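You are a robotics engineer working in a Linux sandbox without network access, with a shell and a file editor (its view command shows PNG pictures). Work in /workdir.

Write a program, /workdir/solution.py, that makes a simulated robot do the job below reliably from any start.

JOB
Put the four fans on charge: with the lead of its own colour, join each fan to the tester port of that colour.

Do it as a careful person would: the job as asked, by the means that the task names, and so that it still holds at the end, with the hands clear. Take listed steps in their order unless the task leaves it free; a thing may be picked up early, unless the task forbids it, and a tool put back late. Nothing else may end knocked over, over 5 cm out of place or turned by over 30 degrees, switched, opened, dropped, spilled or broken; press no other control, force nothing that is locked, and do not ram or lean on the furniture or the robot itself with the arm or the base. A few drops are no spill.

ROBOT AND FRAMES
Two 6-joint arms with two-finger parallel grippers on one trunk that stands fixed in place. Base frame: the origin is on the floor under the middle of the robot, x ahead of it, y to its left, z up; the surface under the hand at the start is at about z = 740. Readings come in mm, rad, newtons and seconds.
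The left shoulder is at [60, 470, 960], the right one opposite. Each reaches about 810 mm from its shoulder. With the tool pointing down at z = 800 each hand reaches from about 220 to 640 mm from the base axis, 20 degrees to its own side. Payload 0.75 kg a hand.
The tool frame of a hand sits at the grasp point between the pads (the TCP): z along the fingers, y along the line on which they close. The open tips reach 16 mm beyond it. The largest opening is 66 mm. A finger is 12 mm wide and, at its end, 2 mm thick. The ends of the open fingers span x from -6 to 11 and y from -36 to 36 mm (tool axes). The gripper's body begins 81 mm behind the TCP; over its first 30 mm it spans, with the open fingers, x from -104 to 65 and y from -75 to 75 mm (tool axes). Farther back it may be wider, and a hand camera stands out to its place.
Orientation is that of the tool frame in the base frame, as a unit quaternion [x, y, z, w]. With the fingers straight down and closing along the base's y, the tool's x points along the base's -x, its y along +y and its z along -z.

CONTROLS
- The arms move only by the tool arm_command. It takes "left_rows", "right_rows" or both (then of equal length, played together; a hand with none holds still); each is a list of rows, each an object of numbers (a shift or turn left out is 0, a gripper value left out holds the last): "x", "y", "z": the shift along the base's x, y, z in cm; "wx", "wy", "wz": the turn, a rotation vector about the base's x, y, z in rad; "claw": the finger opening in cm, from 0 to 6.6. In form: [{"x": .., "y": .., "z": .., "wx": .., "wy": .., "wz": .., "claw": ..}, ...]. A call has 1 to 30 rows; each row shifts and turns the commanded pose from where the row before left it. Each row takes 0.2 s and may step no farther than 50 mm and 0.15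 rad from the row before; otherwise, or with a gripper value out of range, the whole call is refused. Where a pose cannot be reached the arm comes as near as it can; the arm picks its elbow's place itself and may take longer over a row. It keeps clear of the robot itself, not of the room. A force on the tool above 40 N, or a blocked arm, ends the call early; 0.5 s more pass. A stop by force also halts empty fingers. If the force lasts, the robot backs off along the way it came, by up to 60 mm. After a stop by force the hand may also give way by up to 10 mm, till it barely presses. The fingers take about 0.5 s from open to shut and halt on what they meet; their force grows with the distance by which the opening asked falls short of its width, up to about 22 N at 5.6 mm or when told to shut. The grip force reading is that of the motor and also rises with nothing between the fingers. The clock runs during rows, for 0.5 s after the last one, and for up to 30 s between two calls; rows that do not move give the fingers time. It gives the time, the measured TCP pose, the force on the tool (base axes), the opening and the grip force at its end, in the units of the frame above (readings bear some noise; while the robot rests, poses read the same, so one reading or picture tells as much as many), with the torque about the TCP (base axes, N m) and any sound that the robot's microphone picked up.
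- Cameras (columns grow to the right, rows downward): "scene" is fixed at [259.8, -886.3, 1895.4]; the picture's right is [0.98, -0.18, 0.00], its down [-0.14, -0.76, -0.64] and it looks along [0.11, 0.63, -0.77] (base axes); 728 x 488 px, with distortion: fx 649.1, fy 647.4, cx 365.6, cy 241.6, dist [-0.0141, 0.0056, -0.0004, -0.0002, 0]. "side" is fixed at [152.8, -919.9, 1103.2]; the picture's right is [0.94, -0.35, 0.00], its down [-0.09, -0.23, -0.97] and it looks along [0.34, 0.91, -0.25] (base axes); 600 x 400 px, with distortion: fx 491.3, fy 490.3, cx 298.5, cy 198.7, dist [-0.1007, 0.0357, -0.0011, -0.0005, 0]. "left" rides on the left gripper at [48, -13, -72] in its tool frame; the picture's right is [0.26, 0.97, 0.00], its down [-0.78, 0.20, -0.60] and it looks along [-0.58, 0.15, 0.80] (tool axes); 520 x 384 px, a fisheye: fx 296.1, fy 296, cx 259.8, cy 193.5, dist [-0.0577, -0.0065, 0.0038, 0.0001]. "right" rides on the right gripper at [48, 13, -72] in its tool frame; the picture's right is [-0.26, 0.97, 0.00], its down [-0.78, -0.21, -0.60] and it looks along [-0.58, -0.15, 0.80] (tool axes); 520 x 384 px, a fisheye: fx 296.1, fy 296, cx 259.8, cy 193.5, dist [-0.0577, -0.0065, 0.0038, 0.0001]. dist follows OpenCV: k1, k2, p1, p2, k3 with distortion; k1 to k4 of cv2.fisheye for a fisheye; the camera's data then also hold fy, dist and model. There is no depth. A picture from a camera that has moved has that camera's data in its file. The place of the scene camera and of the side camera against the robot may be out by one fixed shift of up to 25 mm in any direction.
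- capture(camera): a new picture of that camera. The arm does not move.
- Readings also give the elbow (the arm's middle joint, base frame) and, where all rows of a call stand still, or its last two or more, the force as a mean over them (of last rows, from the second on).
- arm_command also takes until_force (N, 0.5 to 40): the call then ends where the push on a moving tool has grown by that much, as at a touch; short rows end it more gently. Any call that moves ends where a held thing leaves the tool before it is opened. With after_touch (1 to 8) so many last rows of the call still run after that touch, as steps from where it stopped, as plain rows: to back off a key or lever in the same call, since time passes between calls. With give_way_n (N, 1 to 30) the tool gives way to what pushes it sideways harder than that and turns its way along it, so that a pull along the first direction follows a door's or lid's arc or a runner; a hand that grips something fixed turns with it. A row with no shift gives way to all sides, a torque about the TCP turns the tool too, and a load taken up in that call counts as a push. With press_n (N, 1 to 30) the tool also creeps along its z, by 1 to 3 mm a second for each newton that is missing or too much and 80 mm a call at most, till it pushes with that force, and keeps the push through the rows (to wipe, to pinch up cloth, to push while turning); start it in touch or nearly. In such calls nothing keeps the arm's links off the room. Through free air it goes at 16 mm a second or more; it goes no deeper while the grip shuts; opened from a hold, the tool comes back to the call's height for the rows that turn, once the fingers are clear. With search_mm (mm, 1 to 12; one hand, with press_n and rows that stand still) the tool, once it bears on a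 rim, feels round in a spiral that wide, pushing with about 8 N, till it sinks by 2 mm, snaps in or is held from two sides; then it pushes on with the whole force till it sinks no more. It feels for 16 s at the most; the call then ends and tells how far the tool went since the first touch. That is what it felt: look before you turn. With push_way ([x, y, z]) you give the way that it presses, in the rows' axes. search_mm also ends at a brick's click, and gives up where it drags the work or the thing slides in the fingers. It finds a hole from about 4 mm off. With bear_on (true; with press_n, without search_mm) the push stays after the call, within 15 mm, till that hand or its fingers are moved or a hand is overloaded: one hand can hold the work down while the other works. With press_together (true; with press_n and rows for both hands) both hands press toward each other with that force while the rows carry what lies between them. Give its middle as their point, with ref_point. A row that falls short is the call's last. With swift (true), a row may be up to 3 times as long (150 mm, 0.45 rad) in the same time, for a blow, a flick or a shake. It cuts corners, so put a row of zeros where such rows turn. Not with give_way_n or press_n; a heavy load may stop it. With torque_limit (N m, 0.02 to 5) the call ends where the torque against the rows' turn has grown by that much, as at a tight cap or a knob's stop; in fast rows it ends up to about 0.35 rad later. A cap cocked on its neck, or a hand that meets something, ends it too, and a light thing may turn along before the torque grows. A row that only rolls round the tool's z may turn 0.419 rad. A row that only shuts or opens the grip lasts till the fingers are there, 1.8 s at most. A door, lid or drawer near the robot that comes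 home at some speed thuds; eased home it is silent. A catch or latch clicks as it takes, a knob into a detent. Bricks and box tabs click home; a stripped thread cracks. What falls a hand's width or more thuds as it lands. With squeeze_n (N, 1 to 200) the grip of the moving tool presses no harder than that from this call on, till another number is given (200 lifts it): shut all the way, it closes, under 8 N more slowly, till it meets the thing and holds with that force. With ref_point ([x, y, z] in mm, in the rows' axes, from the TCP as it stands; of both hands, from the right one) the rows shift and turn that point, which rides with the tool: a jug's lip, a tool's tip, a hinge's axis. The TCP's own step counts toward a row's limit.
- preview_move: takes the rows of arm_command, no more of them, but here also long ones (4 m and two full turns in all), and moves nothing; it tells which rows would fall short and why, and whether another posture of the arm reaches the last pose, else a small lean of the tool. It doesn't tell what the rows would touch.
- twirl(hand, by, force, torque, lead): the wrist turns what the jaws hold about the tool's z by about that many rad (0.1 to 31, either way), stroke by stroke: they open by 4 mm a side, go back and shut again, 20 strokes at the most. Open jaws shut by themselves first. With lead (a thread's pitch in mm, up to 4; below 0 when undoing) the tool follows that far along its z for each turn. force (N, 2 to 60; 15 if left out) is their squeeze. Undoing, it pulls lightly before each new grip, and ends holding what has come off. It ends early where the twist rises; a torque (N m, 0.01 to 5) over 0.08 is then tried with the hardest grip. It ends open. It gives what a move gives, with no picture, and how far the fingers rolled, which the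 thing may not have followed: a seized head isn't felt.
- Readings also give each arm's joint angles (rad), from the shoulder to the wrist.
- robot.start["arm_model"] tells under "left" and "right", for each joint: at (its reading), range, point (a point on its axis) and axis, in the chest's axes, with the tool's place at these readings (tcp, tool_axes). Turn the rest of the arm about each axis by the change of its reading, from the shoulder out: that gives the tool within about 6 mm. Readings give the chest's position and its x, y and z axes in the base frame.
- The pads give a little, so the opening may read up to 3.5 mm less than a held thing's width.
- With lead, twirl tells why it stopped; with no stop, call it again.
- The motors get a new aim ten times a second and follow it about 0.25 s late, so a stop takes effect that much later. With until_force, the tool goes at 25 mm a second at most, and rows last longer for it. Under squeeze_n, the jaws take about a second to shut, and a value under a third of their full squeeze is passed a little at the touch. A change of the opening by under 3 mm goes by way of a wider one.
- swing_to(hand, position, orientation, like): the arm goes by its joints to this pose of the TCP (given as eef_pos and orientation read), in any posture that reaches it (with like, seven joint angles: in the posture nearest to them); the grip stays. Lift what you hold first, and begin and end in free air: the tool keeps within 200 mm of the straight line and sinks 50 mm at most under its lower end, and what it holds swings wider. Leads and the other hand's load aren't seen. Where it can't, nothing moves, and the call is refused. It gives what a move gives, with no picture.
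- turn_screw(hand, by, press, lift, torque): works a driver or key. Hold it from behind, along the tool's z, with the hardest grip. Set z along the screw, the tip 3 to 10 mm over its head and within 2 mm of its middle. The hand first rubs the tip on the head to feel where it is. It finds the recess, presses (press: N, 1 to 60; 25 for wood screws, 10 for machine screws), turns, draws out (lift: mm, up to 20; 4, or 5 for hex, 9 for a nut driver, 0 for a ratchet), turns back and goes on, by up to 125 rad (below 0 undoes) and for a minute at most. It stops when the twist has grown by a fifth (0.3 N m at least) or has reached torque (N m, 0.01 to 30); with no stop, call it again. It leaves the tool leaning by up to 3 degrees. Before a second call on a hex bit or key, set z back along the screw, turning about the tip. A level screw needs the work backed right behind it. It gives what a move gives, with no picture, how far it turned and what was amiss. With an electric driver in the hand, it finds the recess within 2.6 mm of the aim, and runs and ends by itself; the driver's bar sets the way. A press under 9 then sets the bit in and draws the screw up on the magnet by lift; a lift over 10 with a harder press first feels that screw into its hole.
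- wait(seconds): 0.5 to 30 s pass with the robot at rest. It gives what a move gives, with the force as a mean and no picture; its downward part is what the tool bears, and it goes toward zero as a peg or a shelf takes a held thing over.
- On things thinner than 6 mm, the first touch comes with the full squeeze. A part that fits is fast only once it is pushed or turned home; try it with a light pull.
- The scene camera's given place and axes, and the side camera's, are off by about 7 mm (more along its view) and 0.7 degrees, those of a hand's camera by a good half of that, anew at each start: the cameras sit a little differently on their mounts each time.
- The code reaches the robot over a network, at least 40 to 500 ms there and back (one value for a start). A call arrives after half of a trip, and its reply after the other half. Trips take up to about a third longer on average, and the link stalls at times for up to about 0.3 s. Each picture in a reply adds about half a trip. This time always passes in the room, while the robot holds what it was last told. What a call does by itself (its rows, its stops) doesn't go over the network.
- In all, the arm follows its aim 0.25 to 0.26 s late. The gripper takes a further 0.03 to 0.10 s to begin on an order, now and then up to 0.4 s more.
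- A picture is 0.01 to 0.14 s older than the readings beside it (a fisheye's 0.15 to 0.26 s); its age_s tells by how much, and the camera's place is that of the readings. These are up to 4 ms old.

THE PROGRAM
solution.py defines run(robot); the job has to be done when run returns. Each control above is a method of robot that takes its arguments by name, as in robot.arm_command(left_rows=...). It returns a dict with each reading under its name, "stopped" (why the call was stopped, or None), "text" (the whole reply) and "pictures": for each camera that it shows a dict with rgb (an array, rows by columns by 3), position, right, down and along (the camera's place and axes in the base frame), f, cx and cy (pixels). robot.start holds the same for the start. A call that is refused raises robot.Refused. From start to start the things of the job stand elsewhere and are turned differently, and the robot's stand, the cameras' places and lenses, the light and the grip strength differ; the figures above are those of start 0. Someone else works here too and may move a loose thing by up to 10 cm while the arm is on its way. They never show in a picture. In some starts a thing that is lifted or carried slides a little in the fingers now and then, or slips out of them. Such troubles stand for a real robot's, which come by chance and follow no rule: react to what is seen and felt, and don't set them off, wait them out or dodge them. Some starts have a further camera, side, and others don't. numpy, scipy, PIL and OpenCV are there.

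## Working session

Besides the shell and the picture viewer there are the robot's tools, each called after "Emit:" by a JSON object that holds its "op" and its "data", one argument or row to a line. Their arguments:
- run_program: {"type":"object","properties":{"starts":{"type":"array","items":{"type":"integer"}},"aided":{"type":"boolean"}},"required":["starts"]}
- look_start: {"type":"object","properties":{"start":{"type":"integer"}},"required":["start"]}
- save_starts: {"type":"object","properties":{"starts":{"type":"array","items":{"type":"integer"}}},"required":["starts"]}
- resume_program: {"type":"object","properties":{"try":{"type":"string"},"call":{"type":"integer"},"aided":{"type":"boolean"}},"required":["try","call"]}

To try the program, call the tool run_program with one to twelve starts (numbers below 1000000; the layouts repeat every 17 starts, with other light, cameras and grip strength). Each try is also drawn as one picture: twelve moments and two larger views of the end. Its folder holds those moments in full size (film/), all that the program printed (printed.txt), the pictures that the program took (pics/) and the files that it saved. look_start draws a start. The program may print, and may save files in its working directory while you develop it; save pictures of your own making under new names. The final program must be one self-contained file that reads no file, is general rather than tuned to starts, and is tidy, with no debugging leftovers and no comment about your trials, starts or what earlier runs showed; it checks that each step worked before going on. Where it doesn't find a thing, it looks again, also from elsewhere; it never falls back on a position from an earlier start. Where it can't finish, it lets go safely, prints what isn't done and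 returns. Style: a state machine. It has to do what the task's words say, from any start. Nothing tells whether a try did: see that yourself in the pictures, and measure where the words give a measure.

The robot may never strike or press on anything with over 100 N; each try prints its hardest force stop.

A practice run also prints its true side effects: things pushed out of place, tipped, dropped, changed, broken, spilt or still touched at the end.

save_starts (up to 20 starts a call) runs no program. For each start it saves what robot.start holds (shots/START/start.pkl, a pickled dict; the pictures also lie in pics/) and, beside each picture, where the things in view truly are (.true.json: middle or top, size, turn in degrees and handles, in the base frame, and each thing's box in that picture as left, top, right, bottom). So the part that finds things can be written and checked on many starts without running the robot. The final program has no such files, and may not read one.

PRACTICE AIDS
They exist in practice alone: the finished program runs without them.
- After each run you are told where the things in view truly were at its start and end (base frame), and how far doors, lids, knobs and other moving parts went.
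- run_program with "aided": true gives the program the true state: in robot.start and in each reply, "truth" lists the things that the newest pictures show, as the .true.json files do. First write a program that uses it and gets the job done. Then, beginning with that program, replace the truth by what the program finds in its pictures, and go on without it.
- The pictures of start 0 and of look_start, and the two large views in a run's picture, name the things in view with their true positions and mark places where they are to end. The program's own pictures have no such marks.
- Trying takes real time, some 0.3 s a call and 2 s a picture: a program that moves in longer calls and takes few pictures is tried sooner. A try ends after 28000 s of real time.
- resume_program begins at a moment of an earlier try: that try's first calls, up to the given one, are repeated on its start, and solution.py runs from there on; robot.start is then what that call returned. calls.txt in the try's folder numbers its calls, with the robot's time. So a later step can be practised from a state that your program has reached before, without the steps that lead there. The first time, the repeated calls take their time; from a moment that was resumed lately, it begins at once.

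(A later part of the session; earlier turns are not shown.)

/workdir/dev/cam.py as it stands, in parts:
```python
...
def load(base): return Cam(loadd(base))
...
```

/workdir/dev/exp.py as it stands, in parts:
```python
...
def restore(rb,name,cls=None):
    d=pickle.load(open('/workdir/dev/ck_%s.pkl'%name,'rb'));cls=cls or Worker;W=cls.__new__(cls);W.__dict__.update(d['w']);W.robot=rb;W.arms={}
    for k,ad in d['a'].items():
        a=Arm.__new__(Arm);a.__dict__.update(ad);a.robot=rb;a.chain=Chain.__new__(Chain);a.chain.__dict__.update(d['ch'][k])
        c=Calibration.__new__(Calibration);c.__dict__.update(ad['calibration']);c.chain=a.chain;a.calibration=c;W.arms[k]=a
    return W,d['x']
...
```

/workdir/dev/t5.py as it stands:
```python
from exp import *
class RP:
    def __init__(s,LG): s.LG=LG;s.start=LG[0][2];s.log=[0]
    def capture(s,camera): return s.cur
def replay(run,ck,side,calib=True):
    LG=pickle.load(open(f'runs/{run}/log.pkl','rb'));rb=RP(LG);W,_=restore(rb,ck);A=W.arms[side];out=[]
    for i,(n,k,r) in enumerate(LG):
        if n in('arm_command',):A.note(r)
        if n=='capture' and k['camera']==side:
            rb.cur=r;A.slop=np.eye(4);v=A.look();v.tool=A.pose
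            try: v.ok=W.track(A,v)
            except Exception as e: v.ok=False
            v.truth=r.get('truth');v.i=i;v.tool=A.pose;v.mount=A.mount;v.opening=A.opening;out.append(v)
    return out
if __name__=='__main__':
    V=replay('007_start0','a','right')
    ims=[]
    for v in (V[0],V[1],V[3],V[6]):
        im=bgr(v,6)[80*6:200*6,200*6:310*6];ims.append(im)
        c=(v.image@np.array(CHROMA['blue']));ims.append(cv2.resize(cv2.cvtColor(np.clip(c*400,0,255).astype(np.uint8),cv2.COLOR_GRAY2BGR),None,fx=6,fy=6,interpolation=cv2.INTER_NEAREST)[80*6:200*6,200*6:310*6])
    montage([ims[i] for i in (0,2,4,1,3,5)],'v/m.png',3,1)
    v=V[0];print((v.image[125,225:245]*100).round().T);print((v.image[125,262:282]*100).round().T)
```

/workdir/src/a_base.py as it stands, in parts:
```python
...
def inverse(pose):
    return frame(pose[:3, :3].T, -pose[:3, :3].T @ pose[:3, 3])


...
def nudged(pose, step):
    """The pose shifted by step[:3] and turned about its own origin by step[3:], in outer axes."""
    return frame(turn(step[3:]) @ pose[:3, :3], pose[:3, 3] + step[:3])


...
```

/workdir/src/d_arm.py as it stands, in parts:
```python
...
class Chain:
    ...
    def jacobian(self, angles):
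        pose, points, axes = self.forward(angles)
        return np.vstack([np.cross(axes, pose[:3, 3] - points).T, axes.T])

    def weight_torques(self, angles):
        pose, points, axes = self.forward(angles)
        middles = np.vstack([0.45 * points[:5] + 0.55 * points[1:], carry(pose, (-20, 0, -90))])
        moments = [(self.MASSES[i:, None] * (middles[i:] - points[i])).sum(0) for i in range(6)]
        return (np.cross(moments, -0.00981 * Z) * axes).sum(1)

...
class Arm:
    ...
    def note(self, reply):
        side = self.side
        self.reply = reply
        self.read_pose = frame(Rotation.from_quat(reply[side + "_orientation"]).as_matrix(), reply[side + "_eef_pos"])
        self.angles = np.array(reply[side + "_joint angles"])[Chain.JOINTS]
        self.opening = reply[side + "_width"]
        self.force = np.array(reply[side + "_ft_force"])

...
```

```bash
cd /workdir && cat src/c_models.py src/d_arm.py
```

```text
# ---------------------------------------------------------------- models of the things

def finger_edges(opening):
    edges = Edges()
    for side in (1, -1):
        front, back, heel, outer, root = np.array([
            (8.45, 0.08, 16.0), (-1.25, -0.12, 15.6), (-11.7, 2.71, -14.0), (8.45, 1.58, 16.0), (14.55, 14.13, -14.0),
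        ]) * (1, side, 1) + side * opening / 2 * Y
        edges.line(0.9 * front + 0.1 * back, 0.1 * front + 0.9 * back, Z - side * Y, DARK, 6)
        edges.line(0.9 * back + 0.1 * heel, heel, -X - side * Y, DARK, 12)
        edges.line(0.9 * outer + 0.1 * root, 0.2 * outer + 0.8 * root, X + side * Y + Z, DARK, 12)
    return edges.done()


def finger_solids(opening):
    tip = [(8.45, 0, 16), (8.45, 1.5, 16), (-1.25, -0.2, 15.6), (-1.25, 1.5, 15.6)]
    middle = [(14.6, 2.7, -14), (14.6, 14.1, -14), (-11.7, 2.6, -14), (-11.7, 14.1, -14)]
    knuckle = [(18, 4.5, -32), (18, 27, -32), (-18, 4.3, -32), (-18, 27, -32)]
    root = [(20, 5, -40), (20, 42, -40), (20, 5, -65), (20, 42, -65), (-28, 6, -60), (-28, 42, -60)]
    return [np.array(part) * (1, side, 1) + side * opening / 2 * Y
            for side in (1, -1) for part in (tip + middle, middle + knuckle, knuckle + root)]


def ring(middle, radius, count=16):
    angles = np.arange(count) * 2 * np.pi / count
    return middle + radius * (np.cos(angles)[:, None] * Y + np.sin(angles)[:, None] * Z)


def bench_solids():
    """The tester, in short pieces since the lens bends long edges, the holders and the fans."""
    cuts = np.linspace(-TESTER_HALF, TESTER_HALF, 13)
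    solids = [box_corners((0, TESTER_DEPTH), ys, (0, TESTER_TOP)) for ys in zip(cuts, cuts[1:])]
    for y in FAN_YS:
        solids.append(box_corners(HOLDER_XS, (y - HOLDER_HALF - 2, y + HOLDER_HALF + 2), (TESTER_TOP, HOLDER_TOP)))
        solids.append(box_corners(HANDLE_XS, (y - HANDLE_HALF, y + HANDLE_HALF), (HOLDER_TOP, HEAD_Z)))
        solids.append(np.vstack([ring(np.array([x, y, HEAD_Z]), HEAD_RADIUS + 1) for x in HEAD_XS]))
    return solids


def bench_edges(eye, port_colours, fan_colours):
    """The edges of the tester and of the fans that show from this place."""
    edges = Edges()
    if eye[0] < -20:
        for y, colour in zip(PORT_YS, port_colours):
            middle = np.array([0, y, np.mean(PLATE_ZS)])
            edges.rectangle(middle, PLATE_HALF, np.ptp(PLATE_ZS) / 2, CHROMA[colour], (8, 6), 4, group="plate")
            if np.linalg.norm(middle - eye) < 190:
                edges.rectangle(np.array([0, y, PORT_Z]), *PORT_RIM, CHROMA[colour], (4, 2), 1.5, -1, "port " + colour)
    if eye[2] > TESTER_TOP + 40:
        for x, outward in zip(LABEL_XS, (-X, X)):
            edges.line((x, -80, TESTER_TOP), (x, 80, TESTER_TOP), outward, LIGHT, 14, group="label")
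    for y, colour in zip(FAN_YS, fan_colours):
        if colour is None:
            continue
        wood, paint = CHROMA["yellow"], CHROMA[colour]
        if eye[2] > TESTER_TOP + 15:
            edges.line((HOLDER_XS[0], y - 25, TESTER_TOP), (HOLDER_XS[0], y + 25, TESTER_TOP), -Z, wood, 7, group="holder")
        for side in (1, -1):
            aside = side * (eye[1] - y)
            if abs(aside - HOLDER_HALF) > 3:
                foot = np.array([HOLDER_XS[int(aside > HOLDER_HALF)], y + side * HOLDER_HALF, TESTER_TOP])
                edges.line(foot + 3 * Z, foot + 33 * Z, side * Y, wood, 5, group="holder")
            half = HANDLE_HALF - HANDLE_ROUND
            x = HANDLE_XS[1] - HANDLE_ROUND if aside > half else HANDLE_XS[0] + HANDLE_ROUND
            edges.line((x, y + side * half, 102), (x, y + side * half, 145), side * Y, paint, 6, HANDLE_ROUND, "handle")
        socket = np.array([HANDLE_XS[0], y, SOCKET_Z])
        if np.linalg.norm(socket - eye) < 190:
            edges.rectangle(socket, *SOCKET_HOLE, LIGHT, (4, 1), 1.0, -1, "socket " + colour)
        middle = np.array([HEAD_XS[0], y, HEAD_Z])
        for point in ring(middle, HEAD_RADIUS, 20):
            outward = unit(point - middle)
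            if (point - eye) @ outward > 0:
                along = 0.1 * np.cross(X, outward)
                edges.line(point - along, point + along, outward, paint, 1, group="head")
    return edges.done()


def plug_edges(shape, colour, eye, count=7):
    """The outline of a plug's body from this place in the plug's frame, but for where the sleeve covers it."""
    edges, axes = Edges(), np.eye(3)
    half = np.array(shape[:3]) / 2 - PLUG_ROUND
    facing = half + GLANCING * np.linalg.norm(eye)
    for run in range(3):
        a, b = (run + 1) % 3, (run + 2) % 3
        for sign_a, sign_b in ((1, 1), (1, -1), (-1, 1), (-1, -1)):
            if (sign_a * eye[a] > facing[a]) != (sign_b * eye[b] > facing[b]):
                outward = sign_a * axes[a] + sign_b * axes[b]
                end = 0.92 * half[run] * axes[run]
                edges.line(half * outward - end, half * outward + end, outward, CHROMA[colour],
                           max(2, round(count * half[run] / 8)), PLUG_ROUND, "xyz"[run])
    return edges.done()


def plug_body(shape):
    half = np.array(shape[:3]) / 2 - 0.3
    return box_corners(*zip(-half, half))


def plug_sleeve(shape, length=SLEEVE_LENGTH):
    back = -shape.length / 2
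    return np.vstack([ring(back * X, 3.2, 8), ring((back - length) * X, 2.2, 8)])


def plug_shell(shape):
    front = shape.length / 2
    return box_corners((front, front + shape.shell), (2 - shape.width / 2, shape.width / 2 - 2), (-2, 2))


# ---------------------------------------------------------------- the arms

class Chain:
    """Forward and inverse kinematics of one arm, in the base frame."""

    JOINTS = [0, 1, 3, 4, 5, 6]
    MASSES = np.array([0.8, 0.79, 0.32, 0.41, 0.115, 0.85])

    def __init__(self, start, side):
        model = start["arm_model"][side]
        chest = frame(np.array(start["chest axes"]).T, start["chest position"])
        self.rest = np.array(model["at"])[self.JOINTS]
        self.limits = np.array(model["range"])[self.JOINTS]
        self.points = carry(chest, np.array(model["point"])[self.JOINTS])
        self.axes = unit(np.array(model["axis"])[self.JOINTS] @ chest[:3, :3].T)
        u, _, v = np.linalg.svd(np.array(model["tool_axes"]).T)
        self.tool = chest @ frame(u @ v, model["tcp"])

    def forward(self, angles):
        """The tool's pose, and a point on each joint's axis and its direction."""
        pose, points, axes = np.eye(4), [], []
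        for point, axis, angle in zip(self.points, self.axes, angles - self.rest):
            points.append(carry(pose, point))
            axes.append(pose[:3, :3] @ axis)
            rotation = turn(axis * angle)
            pose = pose @ frame(rotation, point - rotation @ point)
        return pose @ self.tool, np.array(points), np.array(axes)

    def pose(self, angles):
        return self.forward(angles)[0]

    def jacobian(self, angles):
        pose, points, axes = self.forward(angles)
        return np.vstack([np.cross(axes, pose[:3, 3] - points).T, axes.T])

    def weight_torques(self, angles):
        pose, points, axes = self.forward(angles)
        middles = np.vstack([0.45 * points[:5] + 0.55 * points[1:], carry(pose, (-20, 0, -90))])
        moments = [(self.MASSES[i:, None] * (middles[i:] - points[i])).sum(0) for i in range(6)]
        return (np.cross(moments, -0.00981 * Z) * axes).sum(1)

    def inverse(self, goal, angles):
        scale = np.array([1, 1, 1, 200, 200, 200])
        for _ in range(30):
            miss = step_to(goal, self.pose(angles)) * scale
            if np.abs(miss).max() < 0.02:
                break
            jacobian = self.jacobian(angles) * scale[:, None]
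            change = np.linalg.solve(jacobian.T @ jacobian + 20 * np.eye(6), jacobian.T @ miss)
            angles = angles + change / max(1, np.abs(change).max() / 0.3)
        return angles


class Calibration:
    """A Kalman filter on what lies between an arm's readings and its true pose in the bench frame."""

    SPREAD = np.r_[0.012, 0.015, 0.015, 0.04, 0.04, 0.04,      # joint offsets
                   0.002, 0.003, 0.015, 0.015,                 # sag of four joints under weight
                   1.5, 1.5, 1.5, 0.004, 0.004, 0.004,         # place of the tool on the wrist
                   25, 25, 3, 0.004, 0.004, 0.03]              # place of the bench
    SLOP = np.diag(np.square([0.4, 0.4, 0.4, 0.0018, 0.0018, 0.0018]))

    def __init__(self, chain):
        self.chain = chain
        self.reset(np.array([0, 0, TABLE_Z]))

    def reset(self, bench_place):
        self.bench = frame(place=-np.asarray(bench_place, float))
        self.state = np.zeros(len(self.SPREAD))
        self.covariance = np.diag(self.SPREAD ** 2)

    def true_pose(self, angles, read_pose, state=None):
        state = self.state if state is None else state
        bent = angles + state[:6] + np.r_[0, state[6:10], 0] * self.chain.weight_torques(angles)
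        pose = self.chain.pose(bent) @ inverse(self.chain.pose(angles)) @ read_pose
        return nudged(np.eye(4), state[16:]) @ self.bench @ pose @ nudged(np.eye(4), state[10:16])

    def angles_for(self, goal, angles):
        """The joint readings at which the tool truly has this pose."""
        for _ in range(4):
            read = self.chain.pose(angles)
            angles = self.chain.inverse(read @ inverse(self.true_pose(angles, read)) @ goal, angles)
        return angles

    def predict(self, angles, read_pose, mount):
        """A camera's true pose and how it depends on the state."""
        pose = self.true_pose(angles, read_pose) @ mount
        columns = [step_to(self.true_pose(angles, read_pose, self.state + probe) @ mount, pose) / probe.sum()
                   for probe in np.diag(0.01 * self.SPREAD)]
        return pose, np.array(columns).T

    def update(self, jacobian, information, pull):
        blur = np.linalg.inv(np.eye(6) + information @ self.SLOP)
        self.covariance = np.linalg.inv(np.linalg.inv(self.covariance) + jacobian.T @ blur @ information @ jacobian)
        self.state = self.state + self.covariance @ jacobian.T @ blur @ pull


class Arm:
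    """Moves one arm to true poses in the bench frame, making up for its soft and sticky joints."""

    FRICTION = np.array([0.002, 0.020, 0.006, 0.002, 0.004, 0.005])
    DROOP = np.array([0.0, -0.002, -0.015, 0.01, 0.005, 0.0])

    def __init__(self, robot, side):
        self.robot, self.side = robot, side
        self.sign = 1 if side == "left" else -1
        self.chain = Chain(robot.start, side)
        self.calibration = Calibration(self.chain)
        self.note(robot.start)
        self.command = self.read_pose
        self.droop = self.DROOP.copy()
        self.slop = np.eye(4)
        picture = robot.start["pictures"].get(side) or robot.capture(camera=side)["pictures"][side]
        self.white = white_of(picture["rgb"])
        self.read_mount = inverse(self.read_pose) @ View(picture, self.white).read_pose
        self.mount = self.read_mount

    def note(self, reply):
        side = self.side
        self.reply = reply
        self.read_pose = frame(Rotation.from_quat(reply[side + "_orientation"]).as_matrix(), reply[side + "_eef_pos"])
        self.angles = np.array(reply[side + "_joint angles"])[Chain.JOINTS]
        self.opening = reply[side + "_width"]
        self.force = np.array(reply[side + "_ft_force"])

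    @property
    def pose(self):
        return self.calibration.true_pose(self.angles, self.read_pose) @ self.slop

    @property
    def tip(self):
        return carry(self.pose, TIP)

    def angles_for(self, goal, seed=None):
        return self.calibration.angles_for(goal @ inverse(self.slop), self.angles if seed is None else seed)

    def rows_through(self, commands, stride=40.0, swing=0.13):
        rows, last = [], self.command
        for command in commands:
            step = step_to(command, last)
            count = int(max(1, np.ceil(np.linalg.norm(step[:3]) / stride), np.ceil(np.linalg.norm(step[3:]) / swing)))
            values = np.r_[step[:3] / 10, step[3:]] / count
            rows += [dict(zip(("x", "y", "z", "wx", "wy", "wz"), map(float, values))) for _ in range(count)]
            last = command
        return rows

    def play(self, commands, opening=None, stride=40.0, rest=0, **options):
        """Run the commanded pose through these poses; tells whether the arm went all the way."""
        rows = self.rows_through(commands, stride) + [{"x": 0.0} for _ in range(rest)]
        if opening is not None:
            rows[0]["claw"] = float(opening) / 10
        self.command = commands[-1] if commands else self.command
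        for first in range(0, len(rows), 30):
            self.note(self.robot.arm_command(**{self.side + "_rows": rows[first:first + 30]}, **options))
            if self.reply["stopped"]:
                self.forget_command()
                return False
        return True

    def forget_command(self):
        self.command = self.chain.pose(self.angles + self.droop)

    def move(self, *goals, opening=None, stride=40.0, rest=0):
        """Go through the goals in straight lines."""
        commands, angles, pose = [], self.angles, self.pose
        for goal in goals:
            step = step_to(goal, pose)
            parts = int(max(1, np.ceil(np.linalg.norm(step[:3]) / 120), np.ceil(np.linalg.norm(step[3:]) / 0.5)))
            for share in np.arange(1, parts + 1) / parts:
                before, angles = angles, self.angles_for(nudged(pose, share * step), angles)
            lag = self.FRICTION * np.clip((angles - before) / 0.004, -1, 1)
            commands.append(self.chain.pose(angles + self.droop + lag))
            pose = goal
        done = self.play(commands, opening, stride, rest)
        if done:
            miss = angles - self.angles
            if abs(angles[4]) > 0.25 and np.abs(miss).max() < 0.05:
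                self.droop += 0.6 * miss * (np.abs(lag) >= self.FRICTION)
        return done

    def settle(self, goal, tolerance=1.0, tries=6, point=TIP):
        """Correct the joints until a point of the tool is where the goal puts it."""
        for _ in range(tries):
            if np.linalg.norm(carry(goal, point) - carry(self.pose, point)) < tolerance:
                return True
            if not self.correct(self.angles_for(goal) - self.exact_angles()):
                return False
        return np.linalg.norm(carry(goal, point) - carry(self.pose, point)) < tolerance

    def exact_angles(self):
        return self.chain.inverse(self.read_pose, self.angles)

    def correct(self, change):
        """Turn the joints by a little: first take up the friction of those that have to reverse."""
        angles = self.exact_angles()
        commanded = self.chain.inverse(self.command, angles)
        strain = commanded - angles - self.droop
        way = np.sign(change) * (np.abs(change) > 0.0007)
        slack = way * np.clip(0.9 * self.FRICTION - way * strain, 0, 2 * self.FRICTION)
        done = self.play([self.chain.pose(commanded + change + slack)])
        moved = self.exact_angles() - angles
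        slid = np.abs(moved) > 0.0025
        lag = commanded + change + slack - angles - moved - np.sign(moved) * self.FRICTION
        if done and abs(angles[4]) > 0.25:
            self.droop += 0.4 * slid * (lag - self.droop)
        return done

    def grip(self, opening, rest=2):
        self.play([], opening, rest=rest)

    def look(self):
        view = View(self.robot.capture(camera=self.side)["pictures"][self.side], self.white)
        view.read_tool = view.read_pose @ inverse(self.read_mount)
        view.pose = self.calibration.true_pose(self.angles, view.read_tool) @ self.slop @ self.mount
        view.usable &= 1 - view.hull_mask(finger_solids(self.opening), self.mount, margin=3)
        return view
```

```bash
cd /workdir && cat src/e_find.py src/f_skills.py
```

```text
# ---------------------------------------------------------------- finding things

def spread(*deviations):
    return np.diag(np.square(deviations))


def find_mount(shots, mount):
    """The camera's true pose on the hand, from pictures of the fingers at known openings."""
    grid = np.stack(np.meshgrid(*[np.arange(-13, 13.1)] * 3), -1).reshape(-1, 3)
    score = 0
    for view, opening in shots:
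        edges = finger_edges(opening)
        normals = edges.outline(view, mount)[1]
        pixels = view.project(edges.point - grid[:, None], mount)
        light = np.log(cv2.GaussianBlur(view.image.mean(2), (0, 0), 1) + 0.05)
        score = score + (sample(light, pixels + 3 * normals) - sample(light, pixels - 3 * normals)).sum(1)
    mount, covariance = shifted(mount, grid[score.argmax()]), spread(3, 3, 3, 0.005, 0.005, 0.005)
    shares = []
    for view, opening in shots:
        fit = fit_edges(view, finger_edges(opening), lambda step: nudged(mount, step), covariance,
                        (5, 3, 2, 2), np.ones_like(view.usable))
        mount = nudged(mount, fit.step)
        covariance = np.linalg.inv(np.linalg.inv(covariance) + 0.5 * fit.information)
        shares.append(fit.matched.mean())
    return mount if np.mean(shares) > 0.6 else None


def find_plates(view):
    """The middle pixel of each port's plate that shows whole: a coloured rectangle on black."""
    plates = {}
    for colour in HUES:
        for contour in cv2.findContours(view.colour_mask(colour), cv2.RETR_EXTERNAL, cv2.CHAIN_APPROX_NONE)[0]:
            if len(contour) < 40 or not sample(view.usable, contour[:, 0], smooth=False).all():
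                continue
            middle = view.on_plane(contour[:, 0].mean(0), 2, PORT_Z)
            outline = view.on_plane(contour[:, 0], 0, middle[0])
            width, height = np.ptp(outline[:, 1:], axis=0)
            fill = cv2.contourArea(outline[:, 1:].astype(np.float32)) / max(width * height, 1)
            around = sample(view.hsv, view.project(middle + 1.3 * (outline - middle)))[:, 2]
            if 26 < width < 54 and 20 < height < 48 and fill > 0.7 and np.percentile(around, 70) < 0.5:
                plates[colour] = view.project(0.5 * (outline.min(0) + outline.max(0)))
    return plates


def read_fan_colour(view, y):
    """The colour of the fan at this place, or None if it does not show clearly."""
    face = view.hull_mask([box_corners(HANDLE_XS[:1], (y - 10, y + 10), (115, HEAD_Z + 10))])
    counts = {colour: int((view.colour_mask(colour, 0.17) & face & view.usable).sum()) for colour in HUES}
    first, second = sorted(counts, key=counts.get, reverse=True)[:2]
    return first if counts[first] > 0.3 * face.sum() + 40 + 3 * counts[second] else None


Plug = namedtuple("Plug", "colour kind pose score")


def lying(place, yaw, shape):
    return frame(turn(yaw * Z), (place[0], place[1], shape.height / 2))


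def table_grid(middle, half, pitch):
    steps = np.arange(-half, half + 0.01, pitch)
    return np.stack(np.meshgrid(middle[0] + steps, middle[1] + steps, [4.5]), -1)[:, :, 0]


def plug_seeds(view, mask):
    """Places on the table where the colour lies too broad to be cable."""
    eye = view.pose[:3, 3]
    points = table_grid(eye + 0.5 * eye[2] * view.pose[:3, 2], 1.8 * eye[2], 1.0)
    flat = sample(mask, view.project(points), smooth=False)
    flat &= np.linalg.norm(points - eye, axis=-1) < 2.4 * eye[2]
    depth = cv2.GaussianBlur(cv2.distanceTransform(flat, cv2.DIST_L2, 5), (0, 0), 1.2)
    seeds = []
    while depth.max() > 4.2 and len(seeds) < 8:
        row, column = np.unravel_index(depth.argmax(), depth.shape)
        seeds.append(points[row, column])
        cv2.circle(depth, (int(column), int(row)), 11, 0, -1)
    return seeds


def rough_plug_poses(view, evidence, seed):
    """The places and headings near a seed at which a plug's outline suits the colour best."""
    shape = PLUGS["narrow"]._replace(width=14.5)
    patch = sample(evidence, view.project(table_grid(seed, 46, 1.0)))
    slant = (seed - view.pose[:3, 3])[:2] / view.pose[2, 3]
    results = []
    for yaw in np.radians(np.arange(0, 360, 10)):
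        parts = []
        for solid in (plug_body(shape), plug_sleeve(shape)):
            points = solid @ turn(yaw * Z).T
            corners = np.round((points[:, :2] + points[:, 2:] * slant + 36) * 16).astype(np.int32)
            parts.append(cv2.fillConvexPoly(np.zeros((73, 73), np.uint8), cv2.convexHull(corners), 1, shift=4))
        body, sleeve = parts
        template = np.where(body, 1, np.where(sleeve, 2, np.where(grown(body, 4) > grown(sleeve, 2), -0.7, 0)))
        scores = cv2.matchTemplate(patch, template.astype(np.float32), cv2.TM_CCORR)
        row, column = np.unravel_index(scores.argmax(), scores.shape)
        results.append((scores.max(), seed[:2] + (column - 10, row - 10), yaw))
    first = max(results, key=lambda result: result[0])
    second = max((r for r in results if abs(wrap(r[2] - first[2])) > 0.6), key=lambda result: result[0])
    return [first[1:], second[1:]]


def fit_plug(view, colour, kind, pose, covariance, reaches, camera=None):
    """Fit a plug's outline, starting from a pose. The score tells how well it suits the picture."""
    shape, camera = PLUGS[kind], view.pose if camera is None else camera
    step = np.zeros(6)
    for stage in (reaches, (2, 2)):
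        local = inverse(nudged(pose, step)) @ camera
        edges = plug_edges(shape, colour, local[:3, 3])
        usable = view.usable & (1 - view.hull_mask([plug_sleeve(shape)], local, margin=2))
        fit = fit_edges(view, edges, lambda s: inverse(nudged(pose, s)) @ camera, covariance, stage, usable, step)
        step = fit.step
    local = inverse(nudged(pose, step)) @ camera
    mask = view.colour_mask(colour)
    body, sleeve = (view.hull_mask([solid], local) for solid in (plug_body(shape), plug_sleeve(shape)))
    filled = [((part & mask & view.usable).sum() + 1) / ((part & view.usable).sum() + 2)
              for part in (body, sleeve > grown(body, 1))]
    outline = fit.matched.sum() / max(fit.seen.sum(), 0.6 * len(fit.seen))
    return Plug(colour, kind, nudged(pose, step), outline * filled[0] ** 2 * min(1, 0.25 + filled[1]))


def find_plugs(view, colour):
    """The plugs of this colour that lie on the table in this picture, the clearest first."""
    open_table = view.usable & (1 - view.hull_mask(bench_solids(), margin=2))
    mask = view.colour_mask(colour) & open_table
    evidence = (2.0 * mask - open_table).astype(np.float32)
    covariance = spread(3, 3, 1.2, 0.02, 0.02, 0.12)
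    found = []
    for seed in plug_seeds(view, mask):
        if any(plug.score > 0.8 and np.linalg.norm(carry(inverse(plug.pose), seed) / (20, 9, 99)) < 1 for plug in found):
            continue
        scale = view.focal[0] / np.linalg.norm(seed - view.pose[:3, 3])
        found += [fit_plug(view, colour, kind, lying(place, yaw, shape), covariance, (2 + 1.5 * scale, 2 + 0.5 * scale))
                  for place, yaw in rough_plug_poses(view, evidence, seed) for kind, shape in PLUGS.items()]
    plugs = []
    for plug in sorted(found, key=lambda plug: -plug.score):
        if plug.score > 0.4 and all(np.linalg.norm(step_to(plug.pose, other.pose)[:3]) > 12 for other in plugs):
            plugs.append(plug)
    return plugs
# ---------------------------------------------------------------- the steps of the job

LEAN = np.radians(32)


class Worker:
    """What is known about the bench, and the steps that an arm can take on it."""

    def __init__(self, robot):
        self.robot = robot
        self.arms = {side: Arm(robot, side) for side in ("left", "right")}
        self.bench_place = None
        self.port_colours, self.fan_colours = None, [None] * len(FAN_YS)

    def park(self, arm, opening=None):
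        home = arm.calibration.bench @ hand_pose((320, arm.sign * 400, 1000))
        arm.slop = np.eye(4)
        arm.move(home, opening=opening)

    def measure_mount(self, arm):
        shots = []
        for opening in (30, 66):
            arm.grip(opening)
            shots.append((arm.look(), arm.opening))
        mount = find_mount(shots, arm.read_mount)
        if mount is not None:
            arm.mount = mount
        return mount is not None

    def find_bench(self, arm):
        """Sweep the camera along the table until all the ports have shown, and take a first bearing."""
        arm.calibration.reset(TABLE_Z * Z)
        arm.slop = np.eye(4)
        middle = 50 if self.bench_place is None else self.bench_place[1]
        places = {}
        for aside in (20, -70, 120, -160, 220, 20):
            arm.move(hand_pose((295, middle + arm.sign * aside, 160), 0, np.radians(34)), rest=1)
            view = arm.look()
            plates = find_plates(view)
            places.update({colour: view.on_plane(pixel, 2, PORT_Z) for colour, pixel in plates.items()})
            if len(places) == len(PORT_YS):
                self.port_colours = sorted(places, key=lambda colour: -places[colour][1])
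                self.bench_place = np.mean(list(places.values()), 0) * (1, 1, 0) + TABLE_Z * Z
            if self.port_colours and len(plates) >= 2 and self.take_bearing(arm, view, plates):
                return True
        return False

    def take_bearing(self, arm, view, plates):
        points = np.array([(0, PORT_YS[self.port_colours.index(colour)], PORT_Z) for colour in plates])
        pixels = np.array(list(plates.values()))
        calibration = arm.calibration
        calibration.reset(self.bench_place)
        pose, jacobian = calibration.predict(arm.angles, view.read_tool, arm.mount)
        root = np.linalg.cholesky(jacobian @ calibration.covariance @ jacobian.T)
        result = least_squares(lambda u: np.r_[(view.project(points, nudged(pose, root @ u)) - pixels).ravel(), u],
                               np.zeros(6))
        view.pose = nudged(pose, root @ result.x)
        if result.cost < 40:
            self.read_fans(view)
            if self.track(arm, view, (12, 8, 4, 2, 2), root @ result.x):
                return True
        calibration.reset(TABLE_Z * Z)
        return False

    def read_fans(self, view):
        self.fan_colours = [colour or read_fan_colour(view, y) for colour, y in zip(self.fan_colours, FAN_YS)]

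    def track(self, arm, view, reaches=(5, 3, 2, 2), start=None):
        """Find the camera's true pose from the edges of the bench, and learn from it."""
        calibration = arm.calibration
        pose, jacobian = calibration.predict(arm.angles, view.read_tool, arm.mount)
        covariance = jacobian @ calibration.covariance @ jacobian.T + calibration.SLOP
        edges = bench_edges(pose[:3, 3], self.port_colours, self.fan_colours)
        fit = fit_edges(view, edges, lambda step: nudged(pose, step), covariance, reaches, view.usable, start)
        view.edges, view.fit = edges, fit
        if fit.matched.sum() < max(30, 0.55 * fit.seen.sum()):
            return False
        calibration.update(jacobian, fit.information, fit.pull)
        view.pose = nudged(pose, fit.step)
        arm.slop = inverse(calibration.true_pose(arm.angles, view.read_tool)) @ view.pose @ inverse(arm.mount)
        self.read_fans(view)
        return True
```

```bash
cd /workdir && cat dev/lib.py dev/exp.py solution.py; cat tools_montage.py
```

```text
import glob,sys
sys.path.insert(0,'/workdir')
for _f in sorted(glob.glob('/workdir/src/*.py')):
    exec(compile(open(_f).read(),_f,'exec'))
np.set_printoptions(precision=2,suppress=True,linewidth=200)
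import pickle
from tools_montage import montage
def bgr(view,sc=1): return cv2.resize(np.clip(view.image[...,::-1]*190,0,255).astype(np.uint8),None,fx=sc,fy=sc,interpolation=cv2.INTER_CUBIC)
def dots(im,px,sc,col,r=1):
    for u in px: cv2.circle(im,tuple(np.round((u+.5)*sc-.5).astype(int).tolist()),r,col,-1)
def overlay(view,edges,cam,fit,sc=2,im=None):
    im=bgr(view,sc) if im is None else im;px=edges.outline(view,cam)[0]
    dots(im,px[fit.matched],sc,(0,255,0));dots(im,px[fit.seen&~fit.matched],sc,(0,0,255));return im
class Rec:
    def __init__(s,robot): s.r=robot;s.start=robot.start;s.Refused=robot.Refused;s.log=[('start',{},robot.start)]
    def __getattr__(s,n):
        def f(**k):
            r=getattr(s.r,n)(**k);s.log.append((n,k,r));return r
        return f
    def dump(s): pickle.dump(s.log,open('log.pkl','wb'))
def draw_plug(im,view,p,sc,cam=None):
    cam=view.pose if cam is None else cam
    loc=inverse(p.pose)@cam;sh=PLUGS[p.kind]
    dots(im,plug_edges(sh,p.colour,loc[:3,3]).outline(view,loc)[0],sc,(0,0,255))
    u=(view.project([[20,0,0],[40,0,0]],loc)*sc).astype(int);cv2.line(im,tuple(u[0].tolist()),tuple(u[1].tolist()),(0,255,255),1)
    cv2.putText(im,'%s%.2f'%(p.kind[0],p.score),tuple(u[1].tolist()),0,.45,(255,255,255))
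import sys;sys.path.insert(0,'/workdir/dev')
from lib import *
import os,time
N=[0]
def save(im,tag):
    os.makedirs('dbg',exist_ok=True);N[0]+=1;cv2.imwrite('dbg/%03d_%s.png'%(N[0],tag),im)
def P(p):
    e=Rotation.from_matrix(p[:3,:3]).as_euler('ZYX',degrees=True);return '%s ypr%s'%(p[:3,3].round(1),e.round(1))
def scene(rb,cam='scene',tag=''):
    save(rb.capture(camera=cam)['pictures'][cam]['rgb'][...,::-1],cam+tag)
def checkpoint(W,name,**extra):
    rb=W.robot;W.robot=None
    for a in W.arms.values():a.robot=None
    pickle.dump((W.__dict__,{k:a.__dict__ for k,a in W.arms.items()},extra) and dict(w={k:v for k,v in W.__dict__.items() if k!='arms'},a={k:{n:(dict(v.__dict__,chain=None) if n=='calibration' else v) for n,v in a.__dict__.items() if n!='chain'} for k,a in W.arms.items()},ch={k:a.chain.__dict__ for k,a in W.arms.items()},x=extra),open('/workdir/dev/ck_%s.pkl'%name,'wb'))
    W.robot=rb
    for a in W.arms.values():a.robot=rb
    print('CHECKPOINT',name,'calls',len(rb.log)-1,'clock',rb.log[-1][2].get('clock'))
def restore(rb,name,cls=None):
    d=pickle.load(open('/workdir/dev/ck_%s.pkl'%name,'rb'));cls=cls or Worker;W=cls.__new__(cls);W.__dict__.update(d['w']);W.robot=rb;W.arms={}
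    for k,ad in d['a'].items():
        a=Arm.__new__(Arm);a.__dict__.update(ad);a.robot=rb;a.chain=Chain.__new__(Chain);a.chain.__dict__.update(d['ch'][k])
        c=Calibration.__new__(Calibration);c.__dict__.update(ad['calibration']);c.chain=a.chain;a.calibration=c;W.arms[k]=a
    return W,d['x']
def tracked(W,A,tag='trk',plugs=(),show=True,**k):
    v=A.look();p0=v.pose;ok=W.track(A,v,**k);st=step_to(v.pose,p0)
    print(tag,'track',ok,v.fit.matched.sum(),v.fit.seen.sum(),st[:3],np.degrees(st[3:]))
    v.im=overlay(v,v.edges,v.pose,v.fit,2);v.plugs=[]
    for c in plugs:
        for p in find_plugs(v,c): draw_plug(v.im,v,p,2);v.plugs.append(p);print('  ',p.colour,p.kind,P(p.pose),round(p.score,2))
    if show:save(v.im,tag)
    return v
def grasp(W,A,colour,kind,place,yaw,lean=LEAN,fwd=0.):
    sh=PLUGS[kind];pose=lying(place,yaw,sh);A.slop=np.eye(4)
    def tp(pose,z,back=0):return hand_pose(np.r_[pose[:2,3],z]+(fwd-back)*heading(yaw_of(pose)),yaw_of(pose),lean)
    A.move(tp(pose,110,10),tp(pose,35,5),opening=34,rest=1)
    v=A.look();p=fit_plug(v,colour,kind,pose,spread(4,4,2,.02,.02,.1),(10,6,3));im=bgr(v,2);draw_plug(im,v,p,2);save(im,'hover');print('hover',P(p.pose),p.score)
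    pose=p.pose;z0=pose[2,3]-sh.height/2
    A.move(tp(pose,10+z0));print(' at10',A.tip,A.force)
    g=tp(pose,z0-1);A.move(g);print(' down',A.tip,carry(g,TIP),A.force)
    v=A.look();p=fit_plug(v,colour,kind,pose,spread(2,2,2,.02,.02,.1),(6,3));im=bgr(v,2);draw_plug(im,v,p,2);save(im,'down');print('down',P(p.pose),p.score)
    A.grip(0,rest=3);print(' shut',A.opening,A.reply[A.side+'_finger_force'],A.tip,A.force)
    A.held=inverse(A.pose)@p.pose;A.what=(colour,kind)
    held(W,A,'shut')
    A.move(shifted(A.pose,(0,0,40)),rest=1);held(W,A,'lifted')
def held(W,A,tag,v=None):
    v=v or A.look();colour,kind=A.what;R=hand_pose((0,0,0),0,LEAN)
    p0=R@A.held;p0[2,3]=PLUGS[kind].height/2+.2
    p=fit_plug(v,colour,kind,p0,spread(2,1,.02,.02,.08,.03),(6,3),camera=R@A.mount)
    q=fit_plug(v,colour,kind,p.pose,spread(2,1,2,.02,.08,.03),(3,),camera=R@A.mount);print('   free',P(q.pose),round(q.score,2))
    im=getattr(v,'im',None);im=bgr(v,2) if im is None else im;draw_plug(im,v,p,2,R@A.mount);save(im,tag)
    A.held=inverse(R)@p.pose;print(tag,'held',P(p.pose),round(p.score,2),'w',A.opening,'F',A.force);return v
def socket(W,colour,kind):
    return np.array([0,PORT_YS[W.port_colours.index(colour)],PORT_Z] if kind=='wide' else [HANDLE_XS[0],FAN_YS[W.fan_colours.index(colour)],SOCKET_Z])
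def nose(A): return carry(A.held,(14+PLUGS[A.what[1]].shell,0,0))
def goal_at(W,A,off):
    sh=PLUGS[A.what[1]];return frame(place=socket(W,*A.what)+off-(14+sh.shell)*X)@inverse(A.held)
def err(W,A): return carry(A.pose,nose(A))-socket(W,*A.what)
def rep(W,A,tag): print(tag,'nose',err(W,A),P(A.pose@A.held).split('ypr')[1],'F',A.force,'w',A.opening,A.reply['stopped'])
def tr(rb,name):
    return [(x['centre'],x['yaw'],x['tilt']) for x in rb.log[-1][2].get('truth',[]) if x['name']==name]
def step(A,d):
    R=(A.read_pose@inverse(A.pose))[:3,:3];return A.play([shifted(A.command,R@np.array(d,float))])
import sys;sys.path.insert(0,'/workdir/dev')
from exp import *
def run(robot):
  rb=Rec(robot)
  try:
    W,_=restore(rb,'c');A=W.arms['right'];keys=set(robot.start)
    for i in range(14):
        e=err(W,A)
        step(A,np.r_[2,np.clip(-.7*e[1:],-1,1)]);rep(W,A,'push');print([(k,A.reply[k]) for k in A.reply if 'sound' in k or 'hear' in k or 'micro' in k],(step_to(A.command,A.read_pose)[:3]))
        if abs(A.force[0])>28:break
    held(W,A,'in',tracked(W,A,show=False));rep(W,A,'in');print(tr(rb,'blue wide plug'))
    for i in range(16):
        A.play([nudged(A.command,np.r_[-3,0,0,0,0,0]+np.r_[0,.3*step_to(A.read_pose,A.command)[1:3],0,0,0])]);rep(W,A,'pull')
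    held(W,A,'in',tracked(W,A,show=False));rep(W,A,'in');print(tr(rb,'blue wide plug'))
  finally: rb.dump()
import cv2, numpy as np, sys
def montage(files, out, cols=3, scale=1.0, labels=None):
    ims=[cv2.imread(f) if isinstance(f,str) else f for f in files]
    ims=[i if i is not None else np.zeros((10,10,3),np.uint8) for i in ims]
    if scale!=1: ims=[cv2.resize(i,None,fx=scale,fy=scale,interpolation=cv2.INTER_CUBIC if scale>1 else cv2.INTER_AREA) for i in ims]
    h=max(i.shape[0] for i in ims); w=max(i.shape[1] for i in ims)
    rows=(len(ims)+cols-1)//cols
    M=np.zeros((rows*h,cols*w,3),np.uint8)
    for k,i in enumerate(ims):
        r,c=divmod(k,cols); M[r*h:r*h+i.shape[0],c*w:c*w+i.shape[1]]=i
        t=labels[k] if labels else (files[k][-30:] if isinstance(files[k],str) else str(k))
        cv2.putText(M,t,(c*w+3,r*h+14),cv2.FONT_HERSHEY_SIMPLEX,0.45,(0,0,255),1)
    cv2.imwrite(out,M)
if __name__=='__main__':
    montage(sys.argv[4:],sys.argv[1],int(sys.argv[2]),float(sys.argv[3]))
```

View /workdir/start0/pics/000_scene.png

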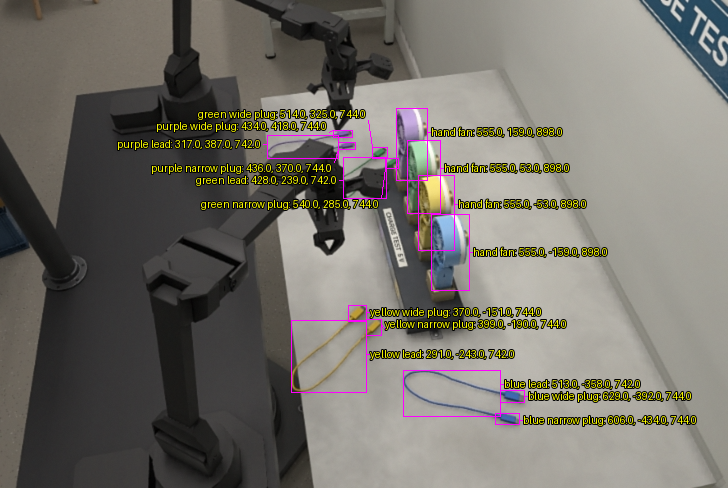

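```bash
cd /workdir && ls runs runs/012_start0 runs/012_start0/dbg && cat runs/012_start0/printed.txt | cut -c1-220 && cat dev/t7.py && ls shots
```

```text
runs:
002_start0
003_start4
004_start0
005_start0
006_start0
007_start0
008_start0
009_start0
010_start0
011_start0
012_start0

runs/012_start0:
calls.txt
dbg
film
film.png
log.pkl
pics
printed.txt
solution.py

runs/012_start0/dbg:
001_in.png
002_in.png
push nose [ 6.63 -0.12  0.29] [ 1.5  1.5 -0.5] F [-13.3  -5.5   0.5] w 15.0 None
[('heard', 'snap')] [18.74 -3.84  6.96]
push nose [ 7.24 -0.2   0.16] [ 1.3  1.6 -0.3] F [-18.3  -9.2   2.9] w 15.0 None
[] [20.13 -3.78  6.8 ]
push nose [ 7.5  -0.08 -0.03] [ 0.9  1.9 -0.4] F [-23.5 -14.5   6.5] w 15.0 None
[] [21.93 -3.94  6.72]
push nose [ 7.49  0.06 -0.07] [ 0.9  2.  -0.3] F [-24.4 -14.8   8.1] w 15.1 None
[] [23.93 -3.99  6.68]
push nose [ 7.58  0.07 -0.13] [ 0.8  2.2 -0.3] F [-27.9 -17.    8.4] w 15.1 None
[] [25.83 -4.14  6.67]
push nose [ 7.4  -0.27  0.01] [ 0.1  2.3 -0.4] F [-3.9 -3.   6.5] w 15.0 stopped in row 1 (right hand): the force on the tool passed its limit at 40 N (the readings are from after the stop); the commanded pose is now the
[] [ 0.97  7.79 10.95]
push nose [ 7.3  -0.41  0.11] [ 0.   2.3 -0.5] F [-4.8 -4.9  4.8] w 15.0 None
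[] [ 3.07  8.07 10.78]
push nose [ 7.3  -0.25  0.11] [ 0.2  2.3 -0.4] F [-8.1 -6.2  4.6] w 15.0 None
[] [ 5.07  8.25 10.63]
push nose [ 7.42 -0.22  0.09] [ 0.3  2.4 -0.3] F [-11.1 -10.2   5. ] w 15.0 None
[] [ 6.97  8.42 10.49]
push nose [ 7.43 -0.01 -0.19] [-0.   3.  -0.5] F [-16.1 -14.1   5.1] w 15.0 None
[] [ 8.96  8.16 10.46]
push nose [ 7.56  0.15 -0.31] [-0.2  3.3 -0.7] F [-21.  -19.    7.6] w 15.1 None
[] [10.87  7.86 10.54]
push nose [ 7.57  0.19 -0.35] [-0.3  3.4 -0.7] F [-23.3 -19.    7.8] w 15.1 None
[] [12.87  7.66 10.69]
push nose [ 7.67  0.45 -0.47] [-0.4  3.7 -0.9] F [-26.1 -23.   11.2] w 15.1 None
[] [14.78  7.13 10.88]
push nose [ 7.79  0.49 -0.57] [-0.6  3.7 -1. ] F [-28.4 -22.5  12.5] w 15.1 None
[] [16.69  6.71 11.24]
trk track True 89 114 [-0.08 -0.31  0.1 ] [-0.01  0.04 -0.05]
   free [-5.5  0.3  4.2] ypr[-0.2 -3.3 -0.4] 0.74
in held [-6.2  0.4  4.7] ypr[-0.5 -2.5 -0.3] 0.62 w 15.1 F [-28.4 -22.5  12.5]
in nose [6.45 0.73 0.26] [-0.1  2.  -0.7] F [-28.4 -22.5  12.5] w 15.1 None
[([447.0, -42.0, 771.0], -90.0, 90)]
pull nose [6.52 0.86 0.13] [-0.2  2.1 -0.4] F [-23.7 -12.8  19.1] w 15.1 None
pull nose [6.5  0.75 0.15] [ 0.   1.4 -0.1] F [-18.7  -8.4  18.3] w 15.1 None
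pull nose [6.38 0.71 0.33] [0.3 0.9 0.3] F [-13.4  -6.3  16.8] w 15.0 None
pull nose [6.22 0.76 0.41] [0.6 0.7 0.5] F [-10.1  -3.9  13.8] w 15.0 None
pull nose [5.98 0.61 0.59] [0.9 0.1 0.8] F [-4.2  1.1 11.8] w 15.0 None
pull nose [6.03 0.21 0.66] [ 1.1 -0.1  0.9] F [-1.8  3.9 10.4] w 15.0 None
pull nose [5.9  0.12 0.77] [ 1.2 -0.4  1.1] F [2.5 6.7 7.2] w 15.0 None
pull nose [ 5.64 -0.09  0.65] [ 1.7 -0.7  1.1] F [ 8.2 11.2  5.2] w 15.0 None
pull nose [ 5.34 -0.94  0.63] [ 1.7 -1.   1.1] F [11.3 12.4  4.1] w 15.0 None
pull nose [ 4.26 -1.3   0.66] [ 1.9 -1.1  1.3] F [15.5 14.4  1.9] w 15.0 None
pull nose [ 3.22 -1.33  0.78] [ 1.9 -1.2  1.3] F [17.7 16.5  0.3] w 15.1 None
pull nose [-10.04  -5.65  -6.51] [1.4 0.1 0.6] F [ 2.2  1.7 -0.9] w 15.1 None
pull nose [-14.96 -11.35 -12.94] [ 0.9  0.8 -0.1] F [ 3.   3.2 -0.8] w 15.1 None
pull nose [-18.89 -12.59 -17.01] [ 0.9  0.9 -0. ] F [ 3.2  4.5 -0.2] w 15.0 None
pull nose [-23.05 -15.77 -22.74] [ 0.9  1.  -0.1] F [ 2.9  3.8 -0.6] w 15.0 None
pull nose [-24.57 -17.21 -24.36] [1.1 0.6 0.1] F [4.5 6.5 3.1] w 15.0 None
trk track False 21 23 [0. 0. 0.] [0. 0. 0.]
   free [-4.1  0.   3.5] ypr[ 1.5 -5.1  0.1] 0.77
in held [-5.8  0.6  4.7] ypr[ 2.  -3.1 -0.2] 0.52 w 15.0 F [4.5 6.5 3.1]
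in nose [-24.21 -16.1  -24.14] [3.5 0.  0.4] F [4.5 6.5 3.1] w 15.0 None
[([417.0, -59.0, 745.0], -87.0, 93)]
from exp import *
from t5 import RP
def series(run,ck,side):
    LG=pickle.load(open(f'runs/{run}/log.pkl','rb'));rb=RP(LG);W,_=restore(rb,ck);A=W.arms[side];cmd=A.command;out=[]
    for n,k,r in LG:
        if n=='arm_command' and side+'_rows' in k:
            for row in k[side+'_rows']: cmd=nudged(cmd,np.array([row.get(a,0)*(10 if i<3 else 1) for i,a in enumerate(('x','y','z','wx','wy','wz'))]))
            A.note(r)
            if r['stopped']: cmd=A.read_pose
            q=A.chain.inverse(A.read_pose,A.angles);qc=A.chain.inverse(cmd,q);J=A.chain.jacobian(q)
            out.append((q,qc-q,A.force,np.array(r[side+'_wrist_torque']),J,step_to(cmd,A.read_pose)))
    return [np.array(a) for a in zip(*out)]
q,s,F,T,J,d=series('012_start0','c','right')
np.set_printoptions(precision=1)
for i in range(len(q)):print((s[i]*1e3).round(),F[i],T[i]*10,-(J[i][:3].T@F[i]/1000+J[i][3:].T@T[i]),d[i][:3])
q,s,F,T,J,d=series('011_start0','b','right')
for i in range(20,len(q),3):print((s[i]*1e3).round(),F[i],T[i]*10,-(J[i][:3].T@F[i]/1000+J[i][3:].T@T[i]),d[i][:3])
0
1
10
11
12
13
14
15
16
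2
3
4
5
6
7
8
9
```

```bash
cd /workdir && cat dev/t5.py && cat > dev/t8.py <<'E'
from exp import *
class RP:
    def __init__(s,LG): s.start=LG[0][2];s.log=LG
def series(run,ck,side):
    LG=pickle.load(open(f'runs/{run}/log.pkl','rb'));rb=RP(LG);W,_=restore(rb,ck);A=W.arms[side];cmd=A.command;out=[]
    for n,k,r in LG:
        if n=='arm_command' and side+'_rows' in k:
            for row in k[side+'_rows']: cmd=nudged(cmd,np.array([row.get(a,0)*(10 if i<3 else 1) for i,a in enumerate(('x','y','z','wx','wy','wz'))]))
            A.note(r)
            if r['stopped'] or 'press_n' in k: break
            q=A.chain.inverse(A.read_pose,A.angles);qc=A.chain.inverse(cmd,q);J=A.chain.jacobian(q)
            tau=-(J[:3].T@A.force/1000+J[3:].T@np.array(r[side+'_wrist_torque']))
            out.append((q,qc-q,tau,A.chain.weight_torques(q)))
    return [np.array(a) for a in zip(*out)]
for run,ck,side in (('011_start0','b','right'),('010_start0','b','right'),('009_start0','b','right'),('008_start0','b','right'),('007_start0','a','right')):
    try: q,s,tau,g=series(run,ck,side)
    except Exception as e: print(run,e);continue
    print(run,len(q))
    for j in range(6):
        a,b=np.polyfit(s[:,j],tau[:,j],1);print('  j',j,'K %.0f'%a,'s0 %.1f'%(-b/a*1e3),'range',(np.percentile(s[:,j],[0,100])*1e3).round(1),'res %.2f'%np.std(tau[:,j]-a*s[:,j]-b),'g %.2f'%g[:,j].mean())
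E
cd /workdir && python dev/t8.py
```

```text
from exp import *
class RP:
    def __init__(s,LG): s.LG=LG;s.start=LG[0][2];s.log=[0]
    def capture(s,camera): return s.cur
def replay(run,ck,side,calib=True):
    LG=pickle.load(open(f'runs/{run}/log.pkl','rb'));rb=RP(LG);W,_=restore(rb,ck);A=W.arms[side];out=[]
    for i,(n,k,r) in enumerate(LG):
        if n in('arm_command',):A.note(r)
        if n=='capture' and k['camera']==side:
            rb.cur=r;A.slop=np.eye(4);v=A.look();v.tool=A.pose
            try: v.ok=W.track(A,v)
            except Exception as e: v.ok=False
            v.truth=r.get('truth');v.i=i;v.tool=A.pose;v.mount=A.mount;v.opening=A.opening;out.append(v)
    return out
if __name__=='__main__':
    V=replay('007_start0','a','right')
    ims=[]
    for v in (V[0],V[1],V[3],V[6]):
        im=bgr(v,6)[80*6:200*6,200*6:310*6];ims.append(im)
        c=(v.image@np.array(CHROMA['blue']));ims.append(cv2.resize(cv2.cvtColor(np.clip(c*400,0,255).astype(np.uint8),cv2.COLOR_GRAY2BGR),None,fx=6,fy=6,interpolation=cv2.INTER_NEAREST)[80*6:200*6,200*6:310*6])
    montage([ims[i] for i in (0,2,4,1,3,5)],'v/m.png',3,1)
    v=V[0];print((v.image[125,225:245]*100).round().T);print((v.image[125,262:282]*100).round().T)
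011_start0 43
  j 0 K 128 s0 0.5 range [-27.    4.7] res 0.53 g 0.00
  j 1 K -47 s0 3.6 range [-3.6 24.2] res 1.22 g 9.30
  j 2 K 185 s0 -26.5 range [-48.7  -9. ] res 0.84 g 3.89
  j 3 K 84 s0 8.3 range [-10.   12.3] res 0.20 g 0.42
  j 4 K 31 s0 53.8 range [15.9 27.2] res 0.78 g 0.14
  j 5 K 0 s0 -70.6 range [-12.4   1.1] res 0.02 g -0.00
010_start0 46
  j 0 K -57 s0 2.9 range [-4.3  9.4] res 0.22 g 0.00
  j 1 K -1 s0 -565.6 range [-28.5  17.6] res 0.39 g 8.88
  j 2 K 136 s0 -26.2 range [-45.3 -18.3] res 0.58 g 3.75
  j 3 K -34 s0 9.2 range [ 4.6 18.1] res 0.11 g 0.44
  j 4 K 156 s0 22.2 range [15.3 23.3] res 0.61 g 0.07
  j 5 K -3 s0 -11.1 range [-20.7  -0.8] res 0.02 g -0.00
009_start0 21
  j 0 K 113 s0 -1.2 range [-14.5   3.6] res 0.42 g 0.00
  j 1 K 66 s0 16.5 range [ 6.3 23.9] res 0.73 g 9.25
  j 2 K 67 s0 -12.8 range [-49.2 -22.8] res 0.94 g 3.86
  j 3 K 14 s0 32.0 range [-2.2 18. ] res 0.21 g 0.44
  j 4 K 22 s0 69.1 range [ 7.4 27.4] res 0.65 g 0.10
  j 5 K 1 s0 -13.3 range [-17.5   1.3] res 0.03 g -0.00
008_start0 not enough values to unpack (expected 4, got 0)
007_start0 14
  j 0 K 93 s0 3.0 range [ 1.5 11. ] res 0.41 g 0.00
  j 1 K 25 s0 5.0 range [-34.6  23.7] res 0.62 g 8.97
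  j 2 K 65 s0 -21.1 range [-52.2   2.8] res 0.79 g 3.77
  j 3 K -5 s0 -4.9 range [-25.2  26.8] res 0.11 g 0.37
  j 4 K -47 s0 12.5 range [ 9.  34.7] res 0.68 g 0.15
  j 5 K -0 s0 -0.7 range [-27.9  33.2] res 0.02 g -0.00
```

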